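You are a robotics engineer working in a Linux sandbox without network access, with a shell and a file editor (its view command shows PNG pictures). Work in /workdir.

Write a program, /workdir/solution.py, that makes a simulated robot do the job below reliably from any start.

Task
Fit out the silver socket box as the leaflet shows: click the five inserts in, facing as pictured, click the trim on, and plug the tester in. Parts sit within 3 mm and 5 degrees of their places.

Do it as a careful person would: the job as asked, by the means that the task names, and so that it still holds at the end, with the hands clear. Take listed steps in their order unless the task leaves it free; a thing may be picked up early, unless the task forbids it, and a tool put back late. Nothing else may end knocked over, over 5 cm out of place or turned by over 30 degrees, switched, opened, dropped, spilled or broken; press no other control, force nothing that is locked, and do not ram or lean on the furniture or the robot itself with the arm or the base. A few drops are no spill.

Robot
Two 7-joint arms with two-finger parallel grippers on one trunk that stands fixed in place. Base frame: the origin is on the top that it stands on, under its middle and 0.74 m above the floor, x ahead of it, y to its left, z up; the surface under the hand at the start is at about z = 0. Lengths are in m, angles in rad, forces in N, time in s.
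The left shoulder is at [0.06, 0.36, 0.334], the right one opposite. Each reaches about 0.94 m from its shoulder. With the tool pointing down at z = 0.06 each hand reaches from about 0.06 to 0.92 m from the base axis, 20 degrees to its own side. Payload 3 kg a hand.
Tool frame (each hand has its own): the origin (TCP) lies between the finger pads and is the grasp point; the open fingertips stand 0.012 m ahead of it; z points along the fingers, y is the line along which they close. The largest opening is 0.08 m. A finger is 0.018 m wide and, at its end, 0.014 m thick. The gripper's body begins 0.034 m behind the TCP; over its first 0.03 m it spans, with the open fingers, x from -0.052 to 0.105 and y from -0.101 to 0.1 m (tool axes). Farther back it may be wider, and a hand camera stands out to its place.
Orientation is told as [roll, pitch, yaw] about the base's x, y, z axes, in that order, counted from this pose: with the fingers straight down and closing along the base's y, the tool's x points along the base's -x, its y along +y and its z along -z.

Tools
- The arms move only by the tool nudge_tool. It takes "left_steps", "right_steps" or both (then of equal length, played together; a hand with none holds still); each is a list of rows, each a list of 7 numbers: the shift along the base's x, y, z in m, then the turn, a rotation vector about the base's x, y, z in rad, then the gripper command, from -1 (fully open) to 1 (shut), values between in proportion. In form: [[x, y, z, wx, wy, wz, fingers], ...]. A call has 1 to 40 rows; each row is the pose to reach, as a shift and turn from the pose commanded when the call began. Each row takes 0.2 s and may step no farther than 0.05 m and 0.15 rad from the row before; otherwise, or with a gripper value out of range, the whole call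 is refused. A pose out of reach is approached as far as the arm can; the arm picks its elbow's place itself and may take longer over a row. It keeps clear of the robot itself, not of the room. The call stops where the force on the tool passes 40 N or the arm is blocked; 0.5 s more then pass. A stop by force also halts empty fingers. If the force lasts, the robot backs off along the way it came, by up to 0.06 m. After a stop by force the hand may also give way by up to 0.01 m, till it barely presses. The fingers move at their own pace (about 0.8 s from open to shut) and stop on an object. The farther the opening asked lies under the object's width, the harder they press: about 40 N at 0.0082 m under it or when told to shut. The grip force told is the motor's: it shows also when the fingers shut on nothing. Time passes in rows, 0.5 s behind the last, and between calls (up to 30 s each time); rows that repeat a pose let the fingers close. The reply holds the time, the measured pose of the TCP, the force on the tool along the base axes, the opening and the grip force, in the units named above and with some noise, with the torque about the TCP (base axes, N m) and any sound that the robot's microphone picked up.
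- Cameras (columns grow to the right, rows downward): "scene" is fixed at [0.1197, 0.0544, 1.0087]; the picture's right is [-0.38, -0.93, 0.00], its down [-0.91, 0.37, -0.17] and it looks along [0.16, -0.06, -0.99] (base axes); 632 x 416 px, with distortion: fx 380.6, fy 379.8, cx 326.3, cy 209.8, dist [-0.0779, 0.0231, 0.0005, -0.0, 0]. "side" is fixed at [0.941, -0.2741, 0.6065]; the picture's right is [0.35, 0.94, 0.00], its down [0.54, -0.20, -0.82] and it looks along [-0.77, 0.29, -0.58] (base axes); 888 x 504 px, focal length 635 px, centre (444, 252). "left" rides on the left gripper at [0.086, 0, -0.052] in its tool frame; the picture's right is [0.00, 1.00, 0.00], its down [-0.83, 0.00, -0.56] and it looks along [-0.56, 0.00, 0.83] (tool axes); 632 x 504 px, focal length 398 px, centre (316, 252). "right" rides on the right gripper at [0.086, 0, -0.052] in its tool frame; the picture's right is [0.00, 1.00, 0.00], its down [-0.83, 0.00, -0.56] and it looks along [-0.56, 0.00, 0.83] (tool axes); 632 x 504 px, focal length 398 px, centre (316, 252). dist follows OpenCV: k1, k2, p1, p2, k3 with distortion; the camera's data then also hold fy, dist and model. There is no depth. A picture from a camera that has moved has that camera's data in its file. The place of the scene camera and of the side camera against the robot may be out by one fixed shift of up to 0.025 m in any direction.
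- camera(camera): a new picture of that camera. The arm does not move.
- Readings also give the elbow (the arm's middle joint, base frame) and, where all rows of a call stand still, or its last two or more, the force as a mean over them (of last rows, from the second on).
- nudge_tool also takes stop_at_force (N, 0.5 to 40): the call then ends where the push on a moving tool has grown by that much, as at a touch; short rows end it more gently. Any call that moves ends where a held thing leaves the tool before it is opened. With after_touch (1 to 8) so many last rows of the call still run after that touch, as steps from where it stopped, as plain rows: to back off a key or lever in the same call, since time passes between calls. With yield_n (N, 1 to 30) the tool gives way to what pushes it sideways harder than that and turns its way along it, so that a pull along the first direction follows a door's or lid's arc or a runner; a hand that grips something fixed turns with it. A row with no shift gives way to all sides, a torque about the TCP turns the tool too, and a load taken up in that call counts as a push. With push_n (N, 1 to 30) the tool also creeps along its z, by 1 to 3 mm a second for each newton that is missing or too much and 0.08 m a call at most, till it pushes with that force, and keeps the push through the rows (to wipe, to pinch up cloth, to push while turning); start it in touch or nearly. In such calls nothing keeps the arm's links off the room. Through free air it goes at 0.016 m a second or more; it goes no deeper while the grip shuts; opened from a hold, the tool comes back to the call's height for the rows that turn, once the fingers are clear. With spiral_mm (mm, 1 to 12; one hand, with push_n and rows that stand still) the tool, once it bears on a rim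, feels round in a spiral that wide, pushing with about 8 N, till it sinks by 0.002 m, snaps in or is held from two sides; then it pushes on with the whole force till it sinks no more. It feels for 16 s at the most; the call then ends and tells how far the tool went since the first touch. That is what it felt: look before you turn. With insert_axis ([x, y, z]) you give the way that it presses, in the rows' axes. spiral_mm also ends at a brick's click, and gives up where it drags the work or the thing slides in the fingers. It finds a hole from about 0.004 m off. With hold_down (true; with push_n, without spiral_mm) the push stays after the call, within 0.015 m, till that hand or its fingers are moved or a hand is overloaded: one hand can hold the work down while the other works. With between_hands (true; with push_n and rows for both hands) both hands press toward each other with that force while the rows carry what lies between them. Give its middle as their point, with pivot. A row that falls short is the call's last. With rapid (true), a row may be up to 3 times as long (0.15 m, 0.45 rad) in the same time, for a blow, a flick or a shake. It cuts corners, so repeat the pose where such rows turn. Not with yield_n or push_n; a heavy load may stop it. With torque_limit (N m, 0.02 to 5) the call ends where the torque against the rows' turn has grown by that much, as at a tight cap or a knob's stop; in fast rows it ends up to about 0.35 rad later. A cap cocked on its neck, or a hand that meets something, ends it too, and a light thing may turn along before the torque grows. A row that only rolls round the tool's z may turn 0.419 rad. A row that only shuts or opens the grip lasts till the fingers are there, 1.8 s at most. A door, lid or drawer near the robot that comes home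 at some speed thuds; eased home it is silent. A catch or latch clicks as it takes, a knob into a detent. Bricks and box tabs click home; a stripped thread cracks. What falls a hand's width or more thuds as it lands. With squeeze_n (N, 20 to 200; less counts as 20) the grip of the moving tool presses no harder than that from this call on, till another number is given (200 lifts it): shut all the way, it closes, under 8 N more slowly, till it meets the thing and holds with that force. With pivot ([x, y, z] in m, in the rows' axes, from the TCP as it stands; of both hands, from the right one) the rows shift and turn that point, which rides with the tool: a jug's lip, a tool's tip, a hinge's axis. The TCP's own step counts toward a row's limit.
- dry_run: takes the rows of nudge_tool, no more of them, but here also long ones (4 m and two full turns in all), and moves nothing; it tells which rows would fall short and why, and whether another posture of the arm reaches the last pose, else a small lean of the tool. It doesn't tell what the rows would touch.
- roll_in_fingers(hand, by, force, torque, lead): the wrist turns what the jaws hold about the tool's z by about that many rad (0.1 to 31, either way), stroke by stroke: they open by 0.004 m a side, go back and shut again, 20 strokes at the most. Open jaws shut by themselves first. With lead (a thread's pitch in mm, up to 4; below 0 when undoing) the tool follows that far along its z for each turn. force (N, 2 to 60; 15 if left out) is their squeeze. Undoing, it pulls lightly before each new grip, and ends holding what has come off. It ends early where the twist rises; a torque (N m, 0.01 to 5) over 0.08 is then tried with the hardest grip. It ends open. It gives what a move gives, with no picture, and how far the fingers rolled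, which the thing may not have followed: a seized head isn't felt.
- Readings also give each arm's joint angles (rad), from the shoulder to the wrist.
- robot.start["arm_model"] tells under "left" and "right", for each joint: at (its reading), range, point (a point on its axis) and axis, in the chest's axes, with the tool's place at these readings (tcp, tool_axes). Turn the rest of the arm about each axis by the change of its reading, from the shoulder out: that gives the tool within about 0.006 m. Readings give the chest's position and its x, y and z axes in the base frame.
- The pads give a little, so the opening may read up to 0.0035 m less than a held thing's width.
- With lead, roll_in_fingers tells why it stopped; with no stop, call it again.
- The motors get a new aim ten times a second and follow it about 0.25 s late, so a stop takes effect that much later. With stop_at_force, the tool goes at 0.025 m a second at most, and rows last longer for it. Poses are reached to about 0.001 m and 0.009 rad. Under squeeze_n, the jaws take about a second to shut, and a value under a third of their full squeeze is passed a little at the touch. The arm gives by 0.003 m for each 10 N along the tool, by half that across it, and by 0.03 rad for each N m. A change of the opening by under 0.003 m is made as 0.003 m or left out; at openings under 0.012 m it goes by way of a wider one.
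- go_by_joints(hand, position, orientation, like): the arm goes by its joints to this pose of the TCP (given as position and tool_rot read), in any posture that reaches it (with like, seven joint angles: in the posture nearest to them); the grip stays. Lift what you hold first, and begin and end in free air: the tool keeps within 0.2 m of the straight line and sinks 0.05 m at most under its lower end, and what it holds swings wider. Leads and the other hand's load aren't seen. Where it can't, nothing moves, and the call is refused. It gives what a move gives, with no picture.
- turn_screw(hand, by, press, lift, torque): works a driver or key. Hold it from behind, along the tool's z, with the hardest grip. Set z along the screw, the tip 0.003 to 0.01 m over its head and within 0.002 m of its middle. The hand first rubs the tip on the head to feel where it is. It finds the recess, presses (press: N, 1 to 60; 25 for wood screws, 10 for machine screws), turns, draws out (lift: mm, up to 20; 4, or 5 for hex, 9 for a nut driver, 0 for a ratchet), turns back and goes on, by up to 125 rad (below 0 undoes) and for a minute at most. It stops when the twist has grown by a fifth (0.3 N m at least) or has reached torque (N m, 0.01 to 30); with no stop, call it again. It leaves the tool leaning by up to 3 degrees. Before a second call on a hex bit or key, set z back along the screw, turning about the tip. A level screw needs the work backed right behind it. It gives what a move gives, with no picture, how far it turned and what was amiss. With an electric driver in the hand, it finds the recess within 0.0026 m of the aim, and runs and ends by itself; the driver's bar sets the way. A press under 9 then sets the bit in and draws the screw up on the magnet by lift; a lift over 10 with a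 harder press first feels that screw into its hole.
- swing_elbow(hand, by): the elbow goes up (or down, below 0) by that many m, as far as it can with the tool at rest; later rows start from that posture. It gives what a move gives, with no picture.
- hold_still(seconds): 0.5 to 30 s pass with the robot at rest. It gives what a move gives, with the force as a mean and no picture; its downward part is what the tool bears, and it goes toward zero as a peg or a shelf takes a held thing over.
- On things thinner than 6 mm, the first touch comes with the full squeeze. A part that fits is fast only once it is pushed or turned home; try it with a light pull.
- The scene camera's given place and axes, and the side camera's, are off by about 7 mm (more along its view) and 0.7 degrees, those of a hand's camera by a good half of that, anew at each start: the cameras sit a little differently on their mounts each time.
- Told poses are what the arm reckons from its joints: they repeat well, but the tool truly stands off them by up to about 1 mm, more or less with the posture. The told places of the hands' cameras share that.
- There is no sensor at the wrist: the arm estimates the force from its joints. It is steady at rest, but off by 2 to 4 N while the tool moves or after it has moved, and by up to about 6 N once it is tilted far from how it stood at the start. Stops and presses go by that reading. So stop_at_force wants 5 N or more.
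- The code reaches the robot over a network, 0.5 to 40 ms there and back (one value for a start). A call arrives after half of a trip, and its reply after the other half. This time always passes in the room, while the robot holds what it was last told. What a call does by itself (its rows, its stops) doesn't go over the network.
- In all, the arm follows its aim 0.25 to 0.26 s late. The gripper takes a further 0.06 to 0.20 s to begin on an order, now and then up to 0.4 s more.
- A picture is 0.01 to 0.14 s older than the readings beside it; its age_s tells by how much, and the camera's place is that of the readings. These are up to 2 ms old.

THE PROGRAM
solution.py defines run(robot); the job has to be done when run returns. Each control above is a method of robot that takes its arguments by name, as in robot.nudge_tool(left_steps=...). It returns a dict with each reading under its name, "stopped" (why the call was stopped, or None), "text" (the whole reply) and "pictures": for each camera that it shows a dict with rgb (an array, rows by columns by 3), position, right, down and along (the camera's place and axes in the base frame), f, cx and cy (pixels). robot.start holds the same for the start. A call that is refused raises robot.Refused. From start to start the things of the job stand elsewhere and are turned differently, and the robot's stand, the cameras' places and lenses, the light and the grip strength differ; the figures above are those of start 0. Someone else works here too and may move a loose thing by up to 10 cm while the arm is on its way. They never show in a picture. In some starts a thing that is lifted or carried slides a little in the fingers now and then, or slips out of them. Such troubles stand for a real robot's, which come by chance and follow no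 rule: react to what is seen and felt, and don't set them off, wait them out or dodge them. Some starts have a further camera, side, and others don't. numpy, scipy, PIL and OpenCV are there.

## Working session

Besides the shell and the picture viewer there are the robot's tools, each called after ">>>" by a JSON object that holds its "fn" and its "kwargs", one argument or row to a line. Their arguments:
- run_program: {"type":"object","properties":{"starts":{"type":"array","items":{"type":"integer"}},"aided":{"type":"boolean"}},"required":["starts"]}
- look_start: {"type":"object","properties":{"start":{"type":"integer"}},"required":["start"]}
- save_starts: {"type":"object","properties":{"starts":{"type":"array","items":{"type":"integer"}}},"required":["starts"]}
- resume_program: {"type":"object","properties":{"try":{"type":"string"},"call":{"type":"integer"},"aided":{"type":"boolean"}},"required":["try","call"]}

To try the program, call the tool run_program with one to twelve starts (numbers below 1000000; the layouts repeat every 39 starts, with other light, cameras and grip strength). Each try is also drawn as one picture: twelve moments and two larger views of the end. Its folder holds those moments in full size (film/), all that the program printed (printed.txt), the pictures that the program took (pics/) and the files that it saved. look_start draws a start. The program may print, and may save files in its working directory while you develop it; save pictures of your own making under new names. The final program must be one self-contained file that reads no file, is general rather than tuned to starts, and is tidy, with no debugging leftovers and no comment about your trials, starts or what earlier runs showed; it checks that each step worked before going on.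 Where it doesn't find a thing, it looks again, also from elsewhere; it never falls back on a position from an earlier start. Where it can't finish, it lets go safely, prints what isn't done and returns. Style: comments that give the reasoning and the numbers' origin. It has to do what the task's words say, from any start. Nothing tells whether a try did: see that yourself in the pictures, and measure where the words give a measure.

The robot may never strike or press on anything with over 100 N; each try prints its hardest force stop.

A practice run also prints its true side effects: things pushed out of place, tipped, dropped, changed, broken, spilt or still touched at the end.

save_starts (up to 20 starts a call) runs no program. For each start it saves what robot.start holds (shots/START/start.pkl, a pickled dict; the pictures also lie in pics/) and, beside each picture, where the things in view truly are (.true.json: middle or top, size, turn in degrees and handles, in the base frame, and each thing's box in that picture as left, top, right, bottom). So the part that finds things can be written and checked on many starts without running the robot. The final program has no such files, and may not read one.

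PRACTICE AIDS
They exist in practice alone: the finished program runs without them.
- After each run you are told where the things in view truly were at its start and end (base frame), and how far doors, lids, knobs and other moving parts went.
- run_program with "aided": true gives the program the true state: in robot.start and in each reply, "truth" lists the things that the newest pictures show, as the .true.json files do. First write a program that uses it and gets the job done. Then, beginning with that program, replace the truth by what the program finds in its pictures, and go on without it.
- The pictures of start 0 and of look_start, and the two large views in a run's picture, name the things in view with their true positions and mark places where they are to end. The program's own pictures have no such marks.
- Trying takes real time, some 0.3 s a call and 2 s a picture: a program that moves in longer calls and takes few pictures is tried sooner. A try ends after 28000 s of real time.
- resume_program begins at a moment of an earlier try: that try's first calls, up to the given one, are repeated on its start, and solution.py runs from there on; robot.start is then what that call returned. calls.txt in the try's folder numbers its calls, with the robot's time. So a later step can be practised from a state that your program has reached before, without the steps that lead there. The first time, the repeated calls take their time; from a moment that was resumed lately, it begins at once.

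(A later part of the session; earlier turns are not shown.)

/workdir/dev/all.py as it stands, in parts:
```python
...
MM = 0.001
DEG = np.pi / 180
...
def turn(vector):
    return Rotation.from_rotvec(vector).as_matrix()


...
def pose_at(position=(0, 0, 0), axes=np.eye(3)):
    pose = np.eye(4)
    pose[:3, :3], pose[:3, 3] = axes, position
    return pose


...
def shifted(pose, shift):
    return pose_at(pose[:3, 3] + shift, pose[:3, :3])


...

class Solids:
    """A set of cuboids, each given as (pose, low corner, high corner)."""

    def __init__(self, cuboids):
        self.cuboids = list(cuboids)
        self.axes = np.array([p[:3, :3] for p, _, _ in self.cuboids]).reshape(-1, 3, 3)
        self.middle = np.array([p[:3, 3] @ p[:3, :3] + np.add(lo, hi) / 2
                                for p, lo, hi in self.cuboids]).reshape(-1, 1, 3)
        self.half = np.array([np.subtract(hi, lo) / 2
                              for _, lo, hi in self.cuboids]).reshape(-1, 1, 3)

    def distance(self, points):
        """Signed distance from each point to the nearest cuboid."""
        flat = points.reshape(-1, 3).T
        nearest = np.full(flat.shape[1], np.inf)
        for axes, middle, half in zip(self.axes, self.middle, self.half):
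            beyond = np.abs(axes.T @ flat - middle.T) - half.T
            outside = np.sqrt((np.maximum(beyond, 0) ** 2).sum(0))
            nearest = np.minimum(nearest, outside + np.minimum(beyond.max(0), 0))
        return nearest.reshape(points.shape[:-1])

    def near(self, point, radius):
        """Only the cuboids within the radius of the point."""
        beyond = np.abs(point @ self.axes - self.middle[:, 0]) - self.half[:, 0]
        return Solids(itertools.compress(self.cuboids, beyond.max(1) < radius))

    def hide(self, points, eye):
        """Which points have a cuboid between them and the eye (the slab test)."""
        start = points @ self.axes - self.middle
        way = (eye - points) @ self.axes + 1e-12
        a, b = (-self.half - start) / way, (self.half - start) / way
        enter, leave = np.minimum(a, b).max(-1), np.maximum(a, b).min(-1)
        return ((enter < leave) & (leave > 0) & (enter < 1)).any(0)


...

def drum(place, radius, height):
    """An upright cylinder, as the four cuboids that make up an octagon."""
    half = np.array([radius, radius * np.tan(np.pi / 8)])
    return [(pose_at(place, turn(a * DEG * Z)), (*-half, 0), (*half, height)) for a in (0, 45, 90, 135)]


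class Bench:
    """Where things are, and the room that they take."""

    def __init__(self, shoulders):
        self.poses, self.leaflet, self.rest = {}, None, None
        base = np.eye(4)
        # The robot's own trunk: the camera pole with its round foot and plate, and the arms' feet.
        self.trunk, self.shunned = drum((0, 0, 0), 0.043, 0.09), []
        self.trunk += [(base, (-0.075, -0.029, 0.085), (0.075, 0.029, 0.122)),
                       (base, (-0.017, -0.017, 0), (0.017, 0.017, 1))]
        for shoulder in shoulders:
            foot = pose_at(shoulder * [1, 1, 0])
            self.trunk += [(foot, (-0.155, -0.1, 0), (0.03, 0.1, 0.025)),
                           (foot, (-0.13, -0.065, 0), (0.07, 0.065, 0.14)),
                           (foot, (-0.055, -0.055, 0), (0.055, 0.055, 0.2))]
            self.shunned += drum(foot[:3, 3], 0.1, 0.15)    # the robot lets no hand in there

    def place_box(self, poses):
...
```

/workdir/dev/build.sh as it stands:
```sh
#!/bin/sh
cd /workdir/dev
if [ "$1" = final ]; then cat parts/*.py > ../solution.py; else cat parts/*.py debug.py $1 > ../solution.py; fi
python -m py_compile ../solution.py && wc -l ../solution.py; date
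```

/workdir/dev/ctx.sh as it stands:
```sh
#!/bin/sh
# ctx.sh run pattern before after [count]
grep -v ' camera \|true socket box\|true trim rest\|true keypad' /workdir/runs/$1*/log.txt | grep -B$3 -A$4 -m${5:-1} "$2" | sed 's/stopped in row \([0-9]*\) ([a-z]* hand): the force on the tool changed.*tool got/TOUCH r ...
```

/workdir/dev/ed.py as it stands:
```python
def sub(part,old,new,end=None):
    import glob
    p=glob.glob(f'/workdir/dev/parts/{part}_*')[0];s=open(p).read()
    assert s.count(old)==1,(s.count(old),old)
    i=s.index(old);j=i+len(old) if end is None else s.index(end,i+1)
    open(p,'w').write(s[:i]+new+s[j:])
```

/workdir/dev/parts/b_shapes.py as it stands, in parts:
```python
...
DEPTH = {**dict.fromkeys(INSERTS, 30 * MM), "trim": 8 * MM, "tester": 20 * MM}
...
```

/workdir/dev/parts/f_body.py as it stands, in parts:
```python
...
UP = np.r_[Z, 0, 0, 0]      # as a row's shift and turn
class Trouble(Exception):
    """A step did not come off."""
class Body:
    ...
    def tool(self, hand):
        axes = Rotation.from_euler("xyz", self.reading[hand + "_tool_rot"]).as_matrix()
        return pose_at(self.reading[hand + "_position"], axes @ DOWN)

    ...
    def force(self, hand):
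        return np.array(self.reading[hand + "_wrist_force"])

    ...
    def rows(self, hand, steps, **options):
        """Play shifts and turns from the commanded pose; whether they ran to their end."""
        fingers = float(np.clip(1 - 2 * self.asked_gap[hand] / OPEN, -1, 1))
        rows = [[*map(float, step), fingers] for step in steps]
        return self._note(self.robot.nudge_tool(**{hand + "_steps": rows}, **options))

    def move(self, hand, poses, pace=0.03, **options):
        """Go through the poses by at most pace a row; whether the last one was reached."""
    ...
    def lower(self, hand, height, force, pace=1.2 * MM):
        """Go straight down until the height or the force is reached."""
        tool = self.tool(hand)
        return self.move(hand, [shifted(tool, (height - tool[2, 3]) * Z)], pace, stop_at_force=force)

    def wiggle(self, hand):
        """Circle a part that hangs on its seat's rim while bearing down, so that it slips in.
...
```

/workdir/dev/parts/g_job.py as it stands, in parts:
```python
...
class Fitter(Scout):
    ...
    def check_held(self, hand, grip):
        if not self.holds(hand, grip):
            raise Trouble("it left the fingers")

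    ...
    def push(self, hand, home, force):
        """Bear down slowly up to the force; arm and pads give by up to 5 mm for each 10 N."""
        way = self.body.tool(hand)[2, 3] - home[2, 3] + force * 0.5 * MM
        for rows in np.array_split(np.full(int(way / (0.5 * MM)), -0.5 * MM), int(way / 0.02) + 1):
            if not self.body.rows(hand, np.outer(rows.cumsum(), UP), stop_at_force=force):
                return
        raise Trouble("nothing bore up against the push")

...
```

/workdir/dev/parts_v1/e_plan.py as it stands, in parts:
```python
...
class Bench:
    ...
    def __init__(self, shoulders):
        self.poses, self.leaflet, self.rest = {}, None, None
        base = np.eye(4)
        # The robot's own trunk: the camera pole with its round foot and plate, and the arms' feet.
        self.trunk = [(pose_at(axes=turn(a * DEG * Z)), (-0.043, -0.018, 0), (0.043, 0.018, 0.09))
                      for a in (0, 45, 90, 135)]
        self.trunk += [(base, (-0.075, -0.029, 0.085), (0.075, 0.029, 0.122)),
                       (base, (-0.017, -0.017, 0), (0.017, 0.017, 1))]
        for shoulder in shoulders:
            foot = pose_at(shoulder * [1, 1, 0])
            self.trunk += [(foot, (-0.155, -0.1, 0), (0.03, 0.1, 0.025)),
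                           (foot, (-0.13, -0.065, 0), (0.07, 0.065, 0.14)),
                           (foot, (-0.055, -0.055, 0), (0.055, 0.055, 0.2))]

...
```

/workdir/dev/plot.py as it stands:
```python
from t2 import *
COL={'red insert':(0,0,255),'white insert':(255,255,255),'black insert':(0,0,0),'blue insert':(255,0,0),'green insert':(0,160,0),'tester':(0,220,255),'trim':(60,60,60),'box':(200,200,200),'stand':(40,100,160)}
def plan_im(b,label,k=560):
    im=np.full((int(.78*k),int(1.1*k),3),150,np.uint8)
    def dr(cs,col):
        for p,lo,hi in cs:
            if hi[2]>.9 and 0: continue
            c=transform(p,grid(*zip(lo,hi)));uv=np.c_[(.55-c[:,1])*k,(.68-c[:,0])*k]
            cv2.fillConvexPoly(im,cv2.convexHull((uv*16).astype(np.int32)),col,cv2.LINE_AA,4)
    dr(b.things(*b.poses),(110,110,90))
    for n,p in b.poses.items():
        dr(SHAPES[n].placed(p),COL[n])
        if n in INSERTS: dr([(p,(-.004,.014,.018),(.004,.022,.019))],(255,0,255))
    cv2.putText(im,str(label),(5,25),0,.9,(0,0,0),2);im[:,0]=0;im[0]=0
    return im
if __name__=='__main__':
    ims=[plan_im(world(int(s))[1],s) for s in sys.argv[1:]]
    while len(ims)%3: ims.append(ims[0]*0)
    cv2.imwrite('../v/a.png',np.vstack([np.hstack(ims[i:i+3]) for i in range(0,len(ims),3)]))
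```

```bash
cd /workdir/dev; cat > e1.py <<'EOF'
from ed import sub
sub('f','def wiggle(self, hand):','def wiggle(self, hand, shift):')
sub('f','self.rows(hand, np.c_[shifts, np.zeros((20, 3))])','self.rows(hand, np.c_[shifts + shift, np.zeros((20, 3))])')
sub('g','''            guided = mouth[2, 3] - max''','''            if self.ease_in(hand, grip, release, mouth[2, 3] - max(DEPTH[name] / 4, 3.5 * MM)):
                return grip
''','            body.move(hand, [shifted(body.tool(hand), 0.015')
sub('g','''    def let_go(''','''    def ease_in(self, hand, grip, release, guided):
        """Lower the tool toward the release height; whether it got down to the guided height."""
        body = self.body
        aim = body.tool(hand)[:3, 3]
        for tries in range(3):
            if tries:
                # Seats have only 0.5 mm of play, but their bevels push the hand the right way.
                shift = (body.tool(hand)[:3, 3] - aim) * [1, 1, 0]
                body.wiggle(hand, shift)
                aim = aim + shift
            self.check_held(hand, grip)
            body.lower(hand, release, 10)
            self.check_held(hand, grip)
            if body.tool(hand)[2, 3] < guided:
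                return True
        return False

    def let_go(''')
EOF
python e1.py; ./build.sh; ./ctx.sh 029_start22 'at 41 N' 24 6; cat t2.py; cat why3.py
```

```text
2056 ../solution.py
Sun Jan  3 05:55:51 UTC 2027
box_in [ 0.2 -0.3 -0.2 -0.1 0. -0.1] 
 #267 t511 nudge r [301.5 177.6 96.7] [ 0.5 -35. 179.5] F [ 2.3 -2.5 -1.3] gap 39.9 
 true yellow socket tester (0.3, 0.178, 0.082, -90.0, 1)
find_held tester 0.87 d[-0. -0. -0. 0. 0. 0.] 
box_in [-0.1 -0.3 0. -0.1 0. -0. ] 
 #269 t512 nudge r [300.5 176.6 96.9] [ -0.2 -35.1 179.9] F [ 2.6 -2. -2.2] gap 39.9 
 true yellow socket tester (0.299, 0.177, 0.082, -90.0, 0)
 #270 t516 nudge r [301.8 176.9 78.5] [ -0.1 -35.1 179.9] F [ 4.6 -2.5 -0.8] gap 39.9 TOUCH r20 
 true yellow socket tester (0.3, 0.177, 0.064, -90.0, 0)
 #271 t518 nudge r [300.7 176.7 78.5] [ -0.1 -35.1 179.9] F [ 3.7 -2.2 -1.1] gap 48.0 
 #272 t520 nudge r [335.9 176.4 128.1] [ -0.1 -35.1 179.9] F [ 2.6 -1.8 -2. ] gap 48.0 
 #273 t522 go_by r [325.5 92.7 238.8] [ -0.5 -34.9 179.8] F [ 2.5 -0.6 -2. ] gap 48.0 dq 0.01
 #274 t524 go_by r [300.8 176.4 143.3] [ 0. -0.1 -89.9] F [ 3.1 -1.5 -0.9] gap 48.0 dq 0.01
 #275 t526 nudge r [300.8 176.4 143.3] [ 0. -0.1 -90. ] F [ 3. -1.5 -1.1] gap 80.1 
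box_in [ 0.8 -0.4 0.1 -0.2 -0. -0.1] 
refit tester 0.93 [300.1 177.5 74.2 0. 0.1 -90. ] d[-0.1 0.7 5.7 0.1 -0. -0. ] 
refit tester 0.93 [300.1 177.5 74.2 0. 0.1 -90. ] d[-0.1 0.7 0.7 0.1 -0. -0. ] 
find_seated tester 0.96 [300.1 176.9 73.7 0. 0. -90. ] d[-0.1 0.1 5.2 0. -0. 0. ] 
 #277 t527 nudge r [300.8 176.4 143.3] [ 0. -0.1 -90. ] F [ 3.1 -1.4 -1. ] gap 44.1 
 #278 t529 nudge r [300.6 176.9 118.8] [ 0. -0.1 -90. ] F [ 1.7 -1.2 0.6] gap 44.1 
 #279 t532 nudge r [300.3 176.9 83.7] [ 0. -0.1 -90.4] F [ 1.8 -1. 0.1] gap 44.1 
 #280 t533 nudge r [300.4 175.8 83.7] [ 0. -0.2 -90.3] F [ 1.9 -2.4 0. ] gap 36.0 
 #281 t538 nudge r [300.7 176.3 79. ] [ 0. -0.3 -90.2] F [-0.3 -6.7 13.7] gap 36.0 HEARD snap 
 true yellow socket tester (0.3, 0.177, 0.06, -90.0, 1)
 #282 t542 nudge r [300.5 176.1 78.1] [ 0. 0.2 -90.1] F [ 1.8 -2.1 0.6] gap 36.0 stopped in row 20 (right hand): the force on the tool passed its limit at 41 N (the readi
 true yellow socket tester (0.3, 0.177, 0.059, -90.0, 0)
 #283 t544 nudge r [300.5 176.1 78.1] [ 0. 0.2 -90.1] F [ 1.5 -1.3 -0.3] gap 44.1 
 #284 t546 nudge r [300.8 176.1 137.9] [ 0. 0.2 -90.1] F [ 2. -2.5 -1.3] gap 44.1 
 #285 t548 go_by r [300.5 180.1 157.5] [ 0.1 4.4 -90.2] F [ 2.2 -2. -1.5] gap 44.1 dq 0.01
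 #286 t549 nudge r [300.5 180.1 157.5] [ 0.1 4.4 -90.2] F [ 2. -2.1 -1.6] gap 80.1 
box_in [ 0.8 -0.3 -0.2 -0.2 0. -0.1] 
from lib import *
import time
BOX={0:(.3,-.025),1:(.3,.075),2:(.25,.025),3:(.3,-.025),4:(.3,.125),5:(.25,.175),6:(.3,-.025),7:(.3,.075),8:(.3,-.025),9:(.3,.025),10:(.3,-.125),11:(.3,-.025),12:(.3,.075),13:(.25,.125),14:(.3,-.025),15:(.3,-.025),16:(.25,.025),17:(.3,-.025),18:(.3,.075),19:(.3,.075),20:(.3,-.025),21:(.25,.025),22:(.3,.125),23:(.25,.025),24:(.3,-.025),25:(.3,.175),26:(.3,.075),27:(.3,-.125)}
def world(s):
    S=start(s);T=truth(s)
    arms={h:Arm(S['arm_model'][h],pose_at(S['chest position'])) for h in HANDS}
    b=Bench([a.shoulder for a in arms.values()])
    b.poses={n:tpose(T,n) for n in TN if tpose(T,n) is not None}
    b.poses['box']=pose_at([*BOX[s],BOX_TOP],FACING)
    b.poses.setdefault('stand',pose_at([BOX[s][0]-.055,BOX[s][1]-.22,.0125],FACING))
    t=T['socket box leaflet'];R=turn(t['yaw']*DEG*Z);b.leaflet=pose_at(np.r_[t['centre'][:2],0]-R[:,1]*.0965,R)
    b.rest=shifted(b.poses['trim'],-.016*Z)
    return arms,b,Planner(arms,b)
if __name__=='__main__':
  for s in map(int,sys.argv[1:]):
    arms,b,P=world(s);now={h:PARK for h in HANDS};o=[];t00=time.time()
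    for n in [*INSERTS,'trim','tester']:
        w=n[:4]+':'
        for k in range(3):
            p=P.next_move(n,now,[])
            if not p: w+='NONE';break
            jp=P.joint_path(p.hand,now[p.hand],p.posture,.08)
            w+='%s%.0f/%.0f%s%s '%(p.hand[0],lean_of(b.poses[n]@p.grip.hold)/DEG,lean_of(p.goal.pose@p.grip.hold)/DEG,'' if p.grip.opening-p.grip.width>.009 else 'tight','NOPATH' if jp is None else '+'*(len(jp)-1))
            b.poses[n]=p.goal.pose
            if p.goal.slack: break
        b.poses[n]=b.seat(n);o.append(w)
    print(s,*o,'%.0fs'%(time.time()-t00),flush=True)
from why import *
from t10 import case
import os
for seed in sys.argv[1:]:
    s,n,arms,b,P=case(int(seed),os.environ.get('MODE',''));why(arms,b,P,n)
```

```bash
cd /workdir/dev; cat > e1.py <<'EOF'
from ed import sub
sub('e','def drum(','','class Bench:')
sub('e','''        self.trunk, self.shunned = drum((0, 0, 0), 0.043, 0.09), []
''','''        self.trunk = [(pose_at(axes=turn(a * DEG * Z)), (-0.043, -0.018, 0), (0.043, 0.018, 0.09))
                      for a in (0, 45, 90, 135)]
''')
sub('e','''            self.shunned += drum(foot[:3, 3], 0.1, 0.15)    # the robot lets no hand in there
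''','''        # The robot lets no hand within 0.1 m of an arm's first axis; margins add the last 3 mm.
        self.shunned = [(base, (x, y, 0), (x, y, 0.15), 0.097) for x, y, _ in shoulders]
''')
sub('a','class Solids:','''class Solids:
    """A set of cuboids, each given as (pose, low corner, high corner) and maybe a padding."""

    def __init__(self, cuboids):
        self.cuboids = [(*cuboid, 0)[:4] for cuboid in cuboids]
        self.axes = np.array([p[:3, :3] for p, *_ in self.cuboids]).reshape(-1, 3, 3)
        self.middle = np.array([p[:3, 3] @ p[:3, :3] + np.add(lo, hi) / 2
                                for p, lo, hi, _ in self.cuboids]).reshape(-1, 1, 3)
        self.half = np.array([np.subtract(hi, lo) / 2
                              for _, lo, hi, _ in self.cuboids]).reshape(-1, 1, 3)
        self.padding = np.array([cuboid[3] for cuboid in self.cuboids])

    def distance(self, points):
        """Signed distance from each point to the nearest cuboid."""
        flat = points.reshape(-1, 3).T
        nearest = np.full(flat.shape[1], np.inf)
        for axes, middle, half, padding in zip(self.axes, self.middle, self.half, self.padding):
            beyond = np.abs(axes.T @ flat - middle.T) - half.T
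            outside = np.sqrt((np.maximum(beyond, 0) ** 2).sum(0))
            nearest = np.minimum(nearest, outside + np.minimum(beyond.max(0), 0) - padding)
        return nearest.reshape(points.shape[:-1])

    def near(self, point, radius):
        """Only the cuboids within the radius of the point."""
        beyond = np.abs(point @ self.axes - self.middle[:, 0]) - self.half[:, 0]
        return Solids(itertools.compress(self.cuboids, beyond.max(1) < radius + self.padding))

''','    def hide(')
sub('g','''        way = self.body.tool(hand)[2, 3] - home''','''        body = self.body
        way, limit = body.tool(hand)[2, 3] - home[2, 3] + force * 0.5 * MM, body.force(hand)[2] + force
        for rows in np.array_split(np.full(int(way / (0.5 * MM)), -0.5 * MM), int(way / 0.02) + 1):
            growth = float(np.clip(limit - body.force(hand)[2], 5, force))
            if not body.rows(hand, np.outer(rows.cumsum(), UP), stop_at_force=growth):
                return
''','        raise Trouble("nothing bore')
EOF
python e1.py; python t2.py 5 12 13; cat why.py t10.py
```

```text
5 red :r15/15  whit:NONE blac:r0/0  blue:r0/0+  gree:r15/15+  trim:r0/0  test:r65/65 l25/65  7s
12 red :l15/15  whit:r0/0  blac:l0/0  blue:l65/65 l15/15  gree:r0/0+  trim:r0/0+  test:r15/15 l45/45  13s
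13 red :r0/0+  whit:r15/15  blac:r15/15  blue:l35/35  gree:r0/0  trim:r0/0  test:r0/0 r45/45  7s
from t2 import *
np.set_printoptions(precision=2)
def why(arms,b,P,n):
    pose=b.poses[n];print('---',n,pp(pose))
    G=list(grips(n,pose));ok=list(P.takeable(n,pose,G,AMPLE));print(len(G),'grips',len(ok),'takeable',len(list(P.takeable(n,pose,G,SCANT))))
    solids=b.solids(n)
    for g in sorted(ok,key=lambda g:g.cost)[::len(ok)//14+1]:
        t=pose@g.hold;w=f'lean {lean_of(t)/DEG:.0f} back {-t[:2,2]} cam {t[:2,0]} {(g.hold[:3,3]*1000).round()}'
        for h in HANDS:
            q,good=arms[h].solve(SEEDS,np.array([t]*len(SEEDS)));q=q[good]
            if len(q):
                r=P.spare(h,q,solids);S=P.stances(h,[t],PARK,STAND_OFF)
                w+=f' | {h[0]} spare {r.max()*1000:.0f} stances {len(S)} lifts {sum(P.lift(h,n,g,t,s.there,AMPLE)[0] is not None for s in S)}'
        print(w)
if __name__=='__main__':
  for a in sys.argv[1:]:
    s,k=a.split(':');arms,b,P=world(int(s))
    for n in PARTS:
        if n.startswith(k): why(arms,b,P,n);break
        b.poses[n]=b.seat(n)
from t2 import *
from plot import plan_im
def case(seed,mode):
    rng=np.random.default_rng(seed);s=int(rng.integers(28));arms,b,P=world(s)
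    n=[*INSERTS,'tester','tester'][rng.integers(7)] if mode!='trim' else 'trim'
    for m in PARTS[:PARTS.index(n)]: b.poses[m]=b.seat(m)
    th=Solids(b.things(n));sh=SHAPES[n]
    while 1:
        p=np.array([rng.uniform(.03,.52),BOX[s][1]+rng.uniform(-.4,.38)])
        up=sh.ups[0] if mode!='tumble' else sh.ups[rng.integers(1,len(sh.ups))]
        T=sh.resting(p,turn(rng.uniform(0,7)*Z)@turns_with([up],400)[0])
        if th.distance(transform(T,np.vstack([sh.corners(),sh.edges['point']]))).min()>0 and np.hypot(*p)>.09 and np.hypot(p[0]-.06,abs(p[1])-.36)>.13: break
    b.poses[n]=T;return s,n,arms,b,P
if __name__=='__main__':
  import os
  mode=os.environ.get('MODE','')
  for seed in map(int,sys.argv[1:]):
    s,n,arms,b,P=case(seed,mode);now={h:PARK for h in HANDS};t0=time.time();w=f'{seed} L{s} {n} {pp(b.poses[n])} '
    for k in range(5):
        p=P.next_move(n,now,[])
        if not p: w+='NONE';break
        jp=P.joint_path(p.hand,now[p.hand],p.posture,.08)
        m=getattr(p,'name',n)
        w+='%s%s%s%.0f/%.0f%s%s '%('' if m==n else m[:4]+':','' if p.grip.width else 'SHOVE',p.hand[0],lean_of(b.poses[m]@p.grip.hold)/DEG,lean_of(p.goal.pose@p.grip.hold)/DEG,'' if p.grip.opening-p.grip.width>.009 or not p.grip.width else 'tight','NOPATH' if jp is None else '+'*(len(jp)-1))
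        b.poses[m]=p.goal.pose
        if p.goal.slack: break
    else: w+='LOOP'
    print(w,'%.0fs'%(time.time()-t0),flush=True)
```

```bash
cd /workdir; ls dev dev/parts; wc -l dev/parts/*; cat dev/build.sh
```

```text
dev:
all.py
all2.sh
base0.py
build.sh
cal0.pkl
common.py
ctx.sh
debug.py
dims.py
e1.py
ed.py
exp1.py
exp2.py
exp_head.py
exp_tilt.py
held.py
kin0.py
lg.sh
lib.py
mkres.py
mont.py
o.txt
o1.txt
o2.txt
parts
parts_v1
plot.py
probe.py
res.py
sn1.py
survey_prog.py
t1.py
t10.py
t11.py
t12.py
t2.py
t3.py
t4.py
t5.py
t6.py
t7.py
t8.py
t9.py
u1.py
u2.py
u3.py
u4.py
u5.py
u6.py
v1.py
v2.py
v3.py
v4.py
why.py
why2.py
why3.py

dev/parts:
a_head.py
b_shapes.py
c_vision.py
d_arm.py
e_plan.py
f_body.py
g_job.py
  128 dev/parts/a_head.py
  233 dev/parts/b_shapes.py
  494 dev/parts/c_vision.py
  128 dev/parts/d_arm.py
  432 dev/parts/e_plan.py
  111 dev/parts/f_body.py
  468 dev/parts/g_job.py
 1994 total
#!/bin/sh
cd /workdir/dev
if [ "$1" = final ]; then cat parts/*.py > ../solution.py; else cat parts/*.py debug.py $1 > ../solution.py; fi
python -m py_compile ../solution.py && wc -l ../solution.py; date
```

```bash
cd /workdir; cat dev/parts/a_head.py dev/parts/b_shapes.py
```

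```text
"""Fit out the socket box: five inserts, the trim frame, then the tester.

Every thing is known by its shape and is found by fitting that shape to the edges in the hand
cameras' pictures. A planner picks hand, grip and path against a model of the arms and of what
was seen. Each step is checked by sight and touch and is repeated where it did not take.

Poses are 4 x 4 matrices in the base frame; lengths are in m unless they are multiplied by MM.
"""
import copy
import itertools
from collections import namedtuple

import cv2
import numpy as np
from scipy.spatial.transform import Rotation

MM = 0.001
DEG = np.pi / 180
X, Y, Z = np.eye(3)
HANDS = ("left", "right")
SIDE = {"left": 1, "right": -1}
# The tool's axes at roll = pitch = yaw = 0, and the hand camera's place and view in them.
DOWN = np.diag([-1.0, 1.0, -1.0])
CAMERA_AT = np.array([0.086, 0, -0.052])
CAMERA_ALONG = np.array([-0.5625, 0, 0.8268])


# ---------------------------------------------------------------------------------- geometry

def turn(vector):
    return Rotation.from_rotvec(vector).as_matrix()


def turn_vector(matrix):
    return Rotation.from_matrix(matrix).as_rotvec()


def unit(v):
    return v / np.maximum(np.linalg.norm(v, axis=-1, keepdims=True), 1e-12)


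def pose_at(position=(0, 0, 0), axes=np.eye(3)):
    pose = np.eye(4)
    pose[:3, :3], pose[:3, 3] = axes, position
    return pose


def inverse(pose):
    return pose_at(-pose[:3, 3] @ pose[:3, :3], pose[:3, :3].T)


def shifted(pose, shift):
    return pose_at(pose[:3, 3] + shift, pose[:3, :3])


def backed(tool, distance):
    """The tool pose drawn back along its fingers."""
    return shifted(tool, -distance * tool[:3, 2])


def transform(pose, points):
    """Points (n x 3) under one pose or under a stack of poses."""
    return points @ np.swapaxes(pose[..., :3, :3], -1, -2) + pose[..., None, :3, 3]


def offset(start, end):
    """Shift and rotation vector, in base axes, that take one pose to another."""
    return np.r_[end[:3, 3] - start[:3, 3], turn_vector(end[:3, :3] @ start[:3, :3].T)]


def stepped(pose, step):
    return pose_at(pose[:3, 3] + step[:3], turn(step[3:]) @ pose[:3, :3])


def near(a, b, distance, angle):
    step = offset(a, b)
    return np.linalg.norm(step[:3]) <= distance and np.linalg.norm(step[3:]) <= angle


def line(start, step, count):
    """Evenly spaced poses from just after start to start + step."""
    steps = np.outer(np.arange(1, count + 1) / count, step)
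    poses = np.tile(start, (count, 1, 1))
    poses[:, :3, :3] = turn(steps[:, 3:]) @ start[:3, :3]
    poses[:, :3, 3] += steps[:, :3]
    return poses


def grid(*axes):
    return np.array(list(itertools.product(*axes)), float)


class Solids:
    """A set of cuboids, each given as (pose, low corner, high corner) and maybe a padding."""

    def __init__(self, cuboids):
        self.cuboids = [(*cuboid, 0)[:4] for cuboid in cuboids]
        self.axes = np.array([p[:3, :3] for p, *_ in self.cuboids]).reshape(-1, 3, 3)
        self.middle = np.array([p[:3, 3] @ p[:3, :3] + np.add(lo, hi) / 2
                                for p, lo, hi, _ in self.cuboids]).reshape(-1, 1, 3)
        self.half = np.array([np.subtract(hi, lo) / 2
                              for _, lo, hi, _ in self.cuboids]).reshape(-1, 1, 3)
        self.padding = np.array([cuboid[3] for cuboid in self.cuboids])

    def distance(self, points):
        """Signed distance from each point to the nearest cuboid."""
        flat = points.reshape(-1, 3).T
        nearest = np.full(flat.shape[1], np.inf)
        for axes, middle, half, padding in zip(self.axes, self.middle, self.half, self.padding):
            beyond = np.abs(axes.T @ flat - middle.T) - half.T
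            outside = np.sqrt((np.maximum(beyond, 0) ** 2).sum(0))
            nearest = np.minimum(nearest, outside + np.minimum(beyond.max(0), 0) - padding)
        return nearest.reshape(points.shape[:-1])

    def near(self, point, radius):
        """Only the cuboids within the radius of the point."""
        beyond = np.abs(point @ self.axes - self.middle[:, 0]) - self.half[:, 0]
        return Solids(itertools.compress(self.cuboids, beyond.max(1) < radius + self.padding))

    def hide(self, points, eye):
        """Which points have a cuboid between them and the eye (the slab test)."""
        start = points @ self.axes - self.middle
        way = (eye - points) @ self.axes + 1e-12
        a, b = (-self.half - start) / way, (self.half - start) / way
        enter, leave = np.minimum(a, b).max(-1), np.maximum(a, b).min(-1)
        return ((enter < leave) & (leave > 0) & (enter < 1)).any(0)


# ------------------------------------------------------------------------------------ shapes
# Sizes are the parts' own, in mm. Each part's axes are those of the leaflet's view from above:
# x to the right, y away from the reader, z up.

# For each colour, the mix of red, green and blue that drops where an area of that colour ends.
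# The mixes for hues add up to nothing, so shadows on the grey bench leave no edge in them.
CHANNELS = {"light": (0.33, 0.33, 0.33), "dark": (-0.33, -0.33, -0.33), "red": (1, -0.5, -0.5),
            "green": (-0.7, 1, -0.3), "blue": (-0.7, -0.3, 1), "yellow": (0.6, 0.4, -1),
            "wood": (0.8, 0.2, -1), "any": (0.33, 0.33, 0.33)}
COLOURS = list(CHANNELS)
MIXES = np.array(list(CHANNELS.values()), np.float32)
ANY = COLOURS.index("any")      # for edges that may rise or drop, as on bare metal
# Hue and its tolerance (degrees), and the saturation from which on the colour is certain.
HUES = {"red": (0, 18, 0.4), "green": (140, 35, 0.35), "blue": (222, 20, 0.5),
        "yellow": (43, 12, 0.66), "wood": (32, 12, 0.3)}

# An OUTLINE shows only where the surface turns away from the camera; a BORDER parts two colours
# on one face; a STROKE is a thin printed line.
OUTLINE, BORDER, STROKE = range(3)
EDGE = np.dtype([("point", float, 3), ("along", float, 3), ("face", float, 3),
                 ("other", float, 3), ("radius", float), ("colour", int), ("kind", int),
                 ("detail", bool)])
PATCH = np.dtype([("point", float, 3), ("face", float, 3), ("colour", int)])


def rectangle(x0, x1, y0, y1):
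    return np.array([[x0, y0], [x1, y0], [x1, y1], [x0, y1]], float)


def circle(x, y, radius):
    count = int(np.clip(2 * radius, 8, 24))
    angles = np.arange(count) * 2 * np.pi / count
    return [x, y] + radius / np.cos(np.pi / count) * np.c_[np.cos(angles), np.sin(angles)]


class Shape:
    """A thing as cuboids (its bulk) and as sample points of its edges and colours (its look)."""

    def __init__(self, colour, spacing=4, ups=(Z,), twofold=True):
        self.colour, self.spacing = colour, spacing
        self.ups = ups                  # the own axes that can point up when it lies at rest
        self.twofold = twofold          # it is the same after half a turn about its z
        self.cuboids = []
        self.edges, self.patches = np.zeros(0, EDGE), np.zeros(0, PATCH)

    def edge(self, a, b, face, other, colour, kind=OUTLINE, radius=0.0, detail=False):
        a, b = np.array(a, float), np.array(b, float)
        count = max(1, int(np.linalg.norm(b - a) / self.spacing))
        self.edges = np.append(self.edges, np.array(
            [((a + (b - a) * k / (count + 1)) * MM, unit(b - a), face, other, radius * MM,
              COLOURS.index(colour), kind, detail) for k in range(1, count + 1)], EDGE))

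    def paint(self, points, face, colour):
        self.patches = np.append(self.patches, np.array(
            [(p * MM, face, COLOURS.index(colour)) for p in points], PATCH))

    def bulk(self, low, high):
        self.cuboids.append((np.multiply(low, MM), np.multiply(high, MM)))

    def walls(self, corners, bottom, top, colour, radius=0.0):
        """The outline of an upright prism; corners run anticlockwise, or clockwise for a hole."""
        normals = unit(np.cross(np.c_[np.roll(corners, -1, 0) - corners, np.zeros(4)], Z))
        for k, (a, b) in enumerate(zip(corners, np.roll(corners, -1, 0))):
            self.edge([*a, top], [*b, top], Z, normals[k], colour, radius=radius)
            self.edge([*a, bottom], [*b, bottom], -Z, normals[k], colour, radius=radius)
            if np.cross(normals[k - 1], normals[k])[2] > 0:
                self.edge([*a, bottom], [*a, top], normals[k - 1], normals[k], colour,
                          radius=radius)

    def block(self, low, high, colour, radius=0.0):
        self.bulk(low, high)
        a, b = np.add(low, radius), np.subtract(high, radius)
        self.walls(rectangle(a[0], b[0], a[1], b[1]), a[2], b[2], colour, radius)
        counts = np.maximum(1, np.subtract(high, low) // 8).astype(int)
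        spans = [lo + (hi - lo) * (np.arange(n) + 0.5) / n for lo, hi, n in zip(low, high, counts)]
        for axis in range(3):
            for sign, level in ((-1, low[axis]), (1, high[axis])):
                points = grid(*spans[:axis], [level], *spans[axis + 1:])
                self.paint(points, sign * np.eye(3)[axis], colour)

    def mark(self, corners, level, colour, kind=BORDER, proud=0.25):
        """Something printed on, or cut into, the top face."""
        level += proud
        for a, b in zip(corners, np.roll(corners, -1, 0)):
            outward = unit(np.cross([*(b - a), 0], Z))
            self.edge([*a, level], [*b, level], Z, outward, colour, kind, detail=True)
        if kind == BORDER:
            covered = [p["face"][2] > 0 and cv2.pointPolygonTest(
                corners.astype(np.float32), tuple(p["point"][:2] / MM), True) > -1
                for p in self.patches]
            self.patches = self.patches[~np.array(covered, bool)]

    def in_hand(self):
        """The same shape on any ground and in the hand's shadow, where white looks grey."""
        shape = copy.deepcopy(self)
        shape.edges["colour"][shape.edges["kind"] == OUTLINE] = ANY
        shape.patches["colour"][shape.patches["colour"] == COLOURS.index("light")] = ANY
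        return shape

    def placed(self, pose, grow=0.0):
        return [(pose, low - grow, high + grow) for low, high in self.cuboids]

    def corners(self):
        return np.vstack([grid(*zip(low, high)) for low, high in self.cuboids])

    def resting(self, place, axes, floor=0.0):
        """The pose with these axes whose lowest corner is on the floor."""
        return pose_at([*place[:2], floor - (self.corners() @ axes[2]).min()], axes)


def insert_shape(colour, marks, twofold=False):
    shape = Shape(colour, ups=(Z, X, -X, Y, -Y, -Z), twofold=twofold)
    shape.block((-22.5, -22.5, 10.9), (22.5, 22.5, 19), colour, radius=0.8)
    shape.block((-20.35, -20.35, -19), (20.35, 20.35, 10.9), "dark", radius=0.8)
    for corners, *look in marks:
        shape.mark(corners, 19, *look)
    return shape


def tester_shape():
    shape = Shape("yellow", ups=(Y, X, -Z))
    shape.block((-19.8, -17.8, -17.8), (19.8, 17.8, 17.55), "yellow", radius=4)
    for x in (-9.5, 9.5):
        shape.bulk((x - 2, -2, -37.5), (x + 2, 2, -17.5))
        for side, front in itertools.product((X, -X), (Y, -Y)):
            shape.edge((x, 0, -38), (x, 0, -17.5), side, front, "any", radius=2, detail=True)
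        # Where the tips end tells best how the tester leans, so they count threefold.
        for side in (X, -X, Y, -Y) * 3:
            tip, along = np.array([x, 0, -35.5]), np.cross(side, Z)
            shape.edge(tip - along, tip + along, -Z, side, "any", radius=2, detail=True)
    for x in (-9, 0, 9):
        shape.mark(circle(x, 0, 3), 17.5, "dark")
    return shape


PITCH = 52          # from bay to bay
BAYS = PITCH * np.arange(-2, 3)


def trim_shape(creases=False):
    """From very close, the creases between its top and the windows' walls show too."""
    shape = Shape("dark", spacing=8)
    shape.walls(rectangle(-135.2, 135.2, -28.7, 28.7), -3.8, 3.8, "dark")
    for x in BAYS:
        window = rectangle(x - 23.1, x + 23.1, -23.1, 23.1)
        shape.walls(window[::-1], -3.8, 3.8, "dark")
        if creases:
            shape.mark(window, 3.8, "any", proud=0)
    for y in (-26.1, 26.1):
        shape.bulk((-136, y - 2.9, -4), (136, y + 2.9, 4))
        shape.paint(grid(np.linspace(-130, 130, 16), [y], [4]), Z, "dark")
    for x0, x1 in zip(np.r_[-136, BAYS + 23.2], np.r_[BAYS - 23.2, 136]):
        shape.bulk((x0, -23.2, -4), (x1, 23.2, 4))
        shape.paint(grid([(x0 + x1) / 2], [-12, 0, 12], [4]), Z, "dark")
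    return shape


def box_shape():
    """Its origin is the middle of its top face."""
    shape = Shape("light")
    shape.bulk((-146, -30.5, -42), (146, 30.5, 0))
    shape.bulk((-170, -12, -42), (170, 12, -36))
    for x in BAYS:
        shape.mark(rectangle(x - 20.75, x + 20.75, -20.75, 20.75), 0, "dark", proud=0)
    shape.paint(grid(np.linspace(-130, 130, 11), [-25, 25], [0]), Z, "light")
    shape.paint(grid(BAYS, [-8, 0, 8], [0]), Z, "dark")
    return shape


def stand_shape():
    shape = Shape("wood", spacing=5)
    shape.block((-30, -26, -12.5), (30, 26, 12.5), "wood")
    shape.mark(rectangle(-30, 30, -4.5, 4.5), 12.5, "dark", proud=0)
    return shape


def socket_marks(hole, ring):
    return [(circle(-9.5, 0, hole), "dark"), (circle(9.5, 0, hole), "dark"),
            (circle(0, 0, 18.15), ring, STROKE)]


INSERTS = ("red insert", "white insert", "black insert", "blue insert", "green insert")
SHAPES = {
    "red insert": insert_shape("red", [(circle(0, 6, 8), "light", BORDER, 1),
                                       (rectangle(-13.6, 13.6, -15.4, -9.9), "light")]),
    "white insert": insert_shape("light", socket_marks(3.2, "dark"), twofold=True),
    "black insert": insert_shape("dark", socket_marks(2.15, "light"), twofold=True),
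    "blue insert": insert_shape("blue", [(rectangle(-16.7, -3.35, 3.8, 10.25), "light", STROKE),
                                         (rectangle(3.35, 16.7, 3.8, 10.25), "light", STROKE),
                                         (rectangle(-4.4, 4.4, -10.85, -7.35), "light", STROKE)]),
    "green insert": insert_shape("green", [
        (rectangle(-14.1, 14.1, 9.8, 17.3), "light"),
        (np.array([[-7.1, 2.7], [-7.1, -9], [-3.1, -9], [-3.1, -13.2], [3.1, -13.2],
                   [3.1, -9], [7.1, -9], [7.1, 2.7]]), "dark")]),
    "tester": tester_shape(), "trim": trim_shape(), "box": box_shape(), "stand": stand_shape()}


def fitted_box(count):
    """The box together with the face plates of its first so many inserts."""
    shape = box_shape()
    for name, x in zip(INSERTS[:count], BAYS):
        shape.bulk((x - 22.5, -22.5, 0), (x + 22.5, 22.5, 8))
        for key in ("edges", "patches"):
            own, added = getattr(shape, key), getattr(SHAPES[name], key).copy()
            added["point"] += np.multiply((x, 0, -11), MM)
            covered = np.abs(own["point"][:, :2] / MM - (x, 0)).max(1) < 22.5
            setattr(shape, key, np.append(own[~covered], added[added["point"][:, 2] > 0]))
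    return shape


# How the parts look in the hand. Only the trim is darker than whatever it is carried over.
HELD = {name: SHAPES[name].in_hand() for name in (*INSERTS, "tester")}
HELD["trim"] = trim_shape(creases=True)
# How far each part goes into or onto its seat, and its points that have to find the way in.
DEPTH = {**dict.fromkeys(INSERTS, 30 * MM), "trim": 8 * MM, "tester": 20 * MM}
LEADING = {**dict.fromkeys(INSERTS, MM * grid((-20, 20), (-20, 20), [-19])),
           "trim": MM * grid((-104, 104), [0], [-4]), "tester": MM * grid((-9.5, 9.5), [0], [-37.5])}
BOX_TOP = 42 * MM
REST_TOP = 12 * MM              # of the wooden rest on which the trim is laid out
FACE_TOP = BOX_TOP + 8 * MM     # face plates and trim are equally thick and lie on the box
FACING = turn(-90 * DEG * Z)    # the leaflet's axes for a reader who stands where the robot does

# The leaflet is an A3 board that leans back at 62 degrees. It is located, as an obstacle, by its
# step numbers and drawings: mm to the right of its middle and up from its foot.
LEAN = turn(62 * DEG * X)
INK = MM * np.array(
    [(x, 259, 0) for x in (-190, -110, -53, -30, 50, 106, 130, 187)]
    + [(x, 204, 0) for x in (-157, -77, 82, 163)]
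    + [(x, 126, 0) for x in (-190, -132, -110, -29, 29)]
    + [(-157, 66, 0), (4, 69, 0), (61, 77, 0), (86, 73, 0), (111, 68, 0)]
    + [(x, 67, 0) for x in (141, 166, 191)]) @ LEAN.T
```

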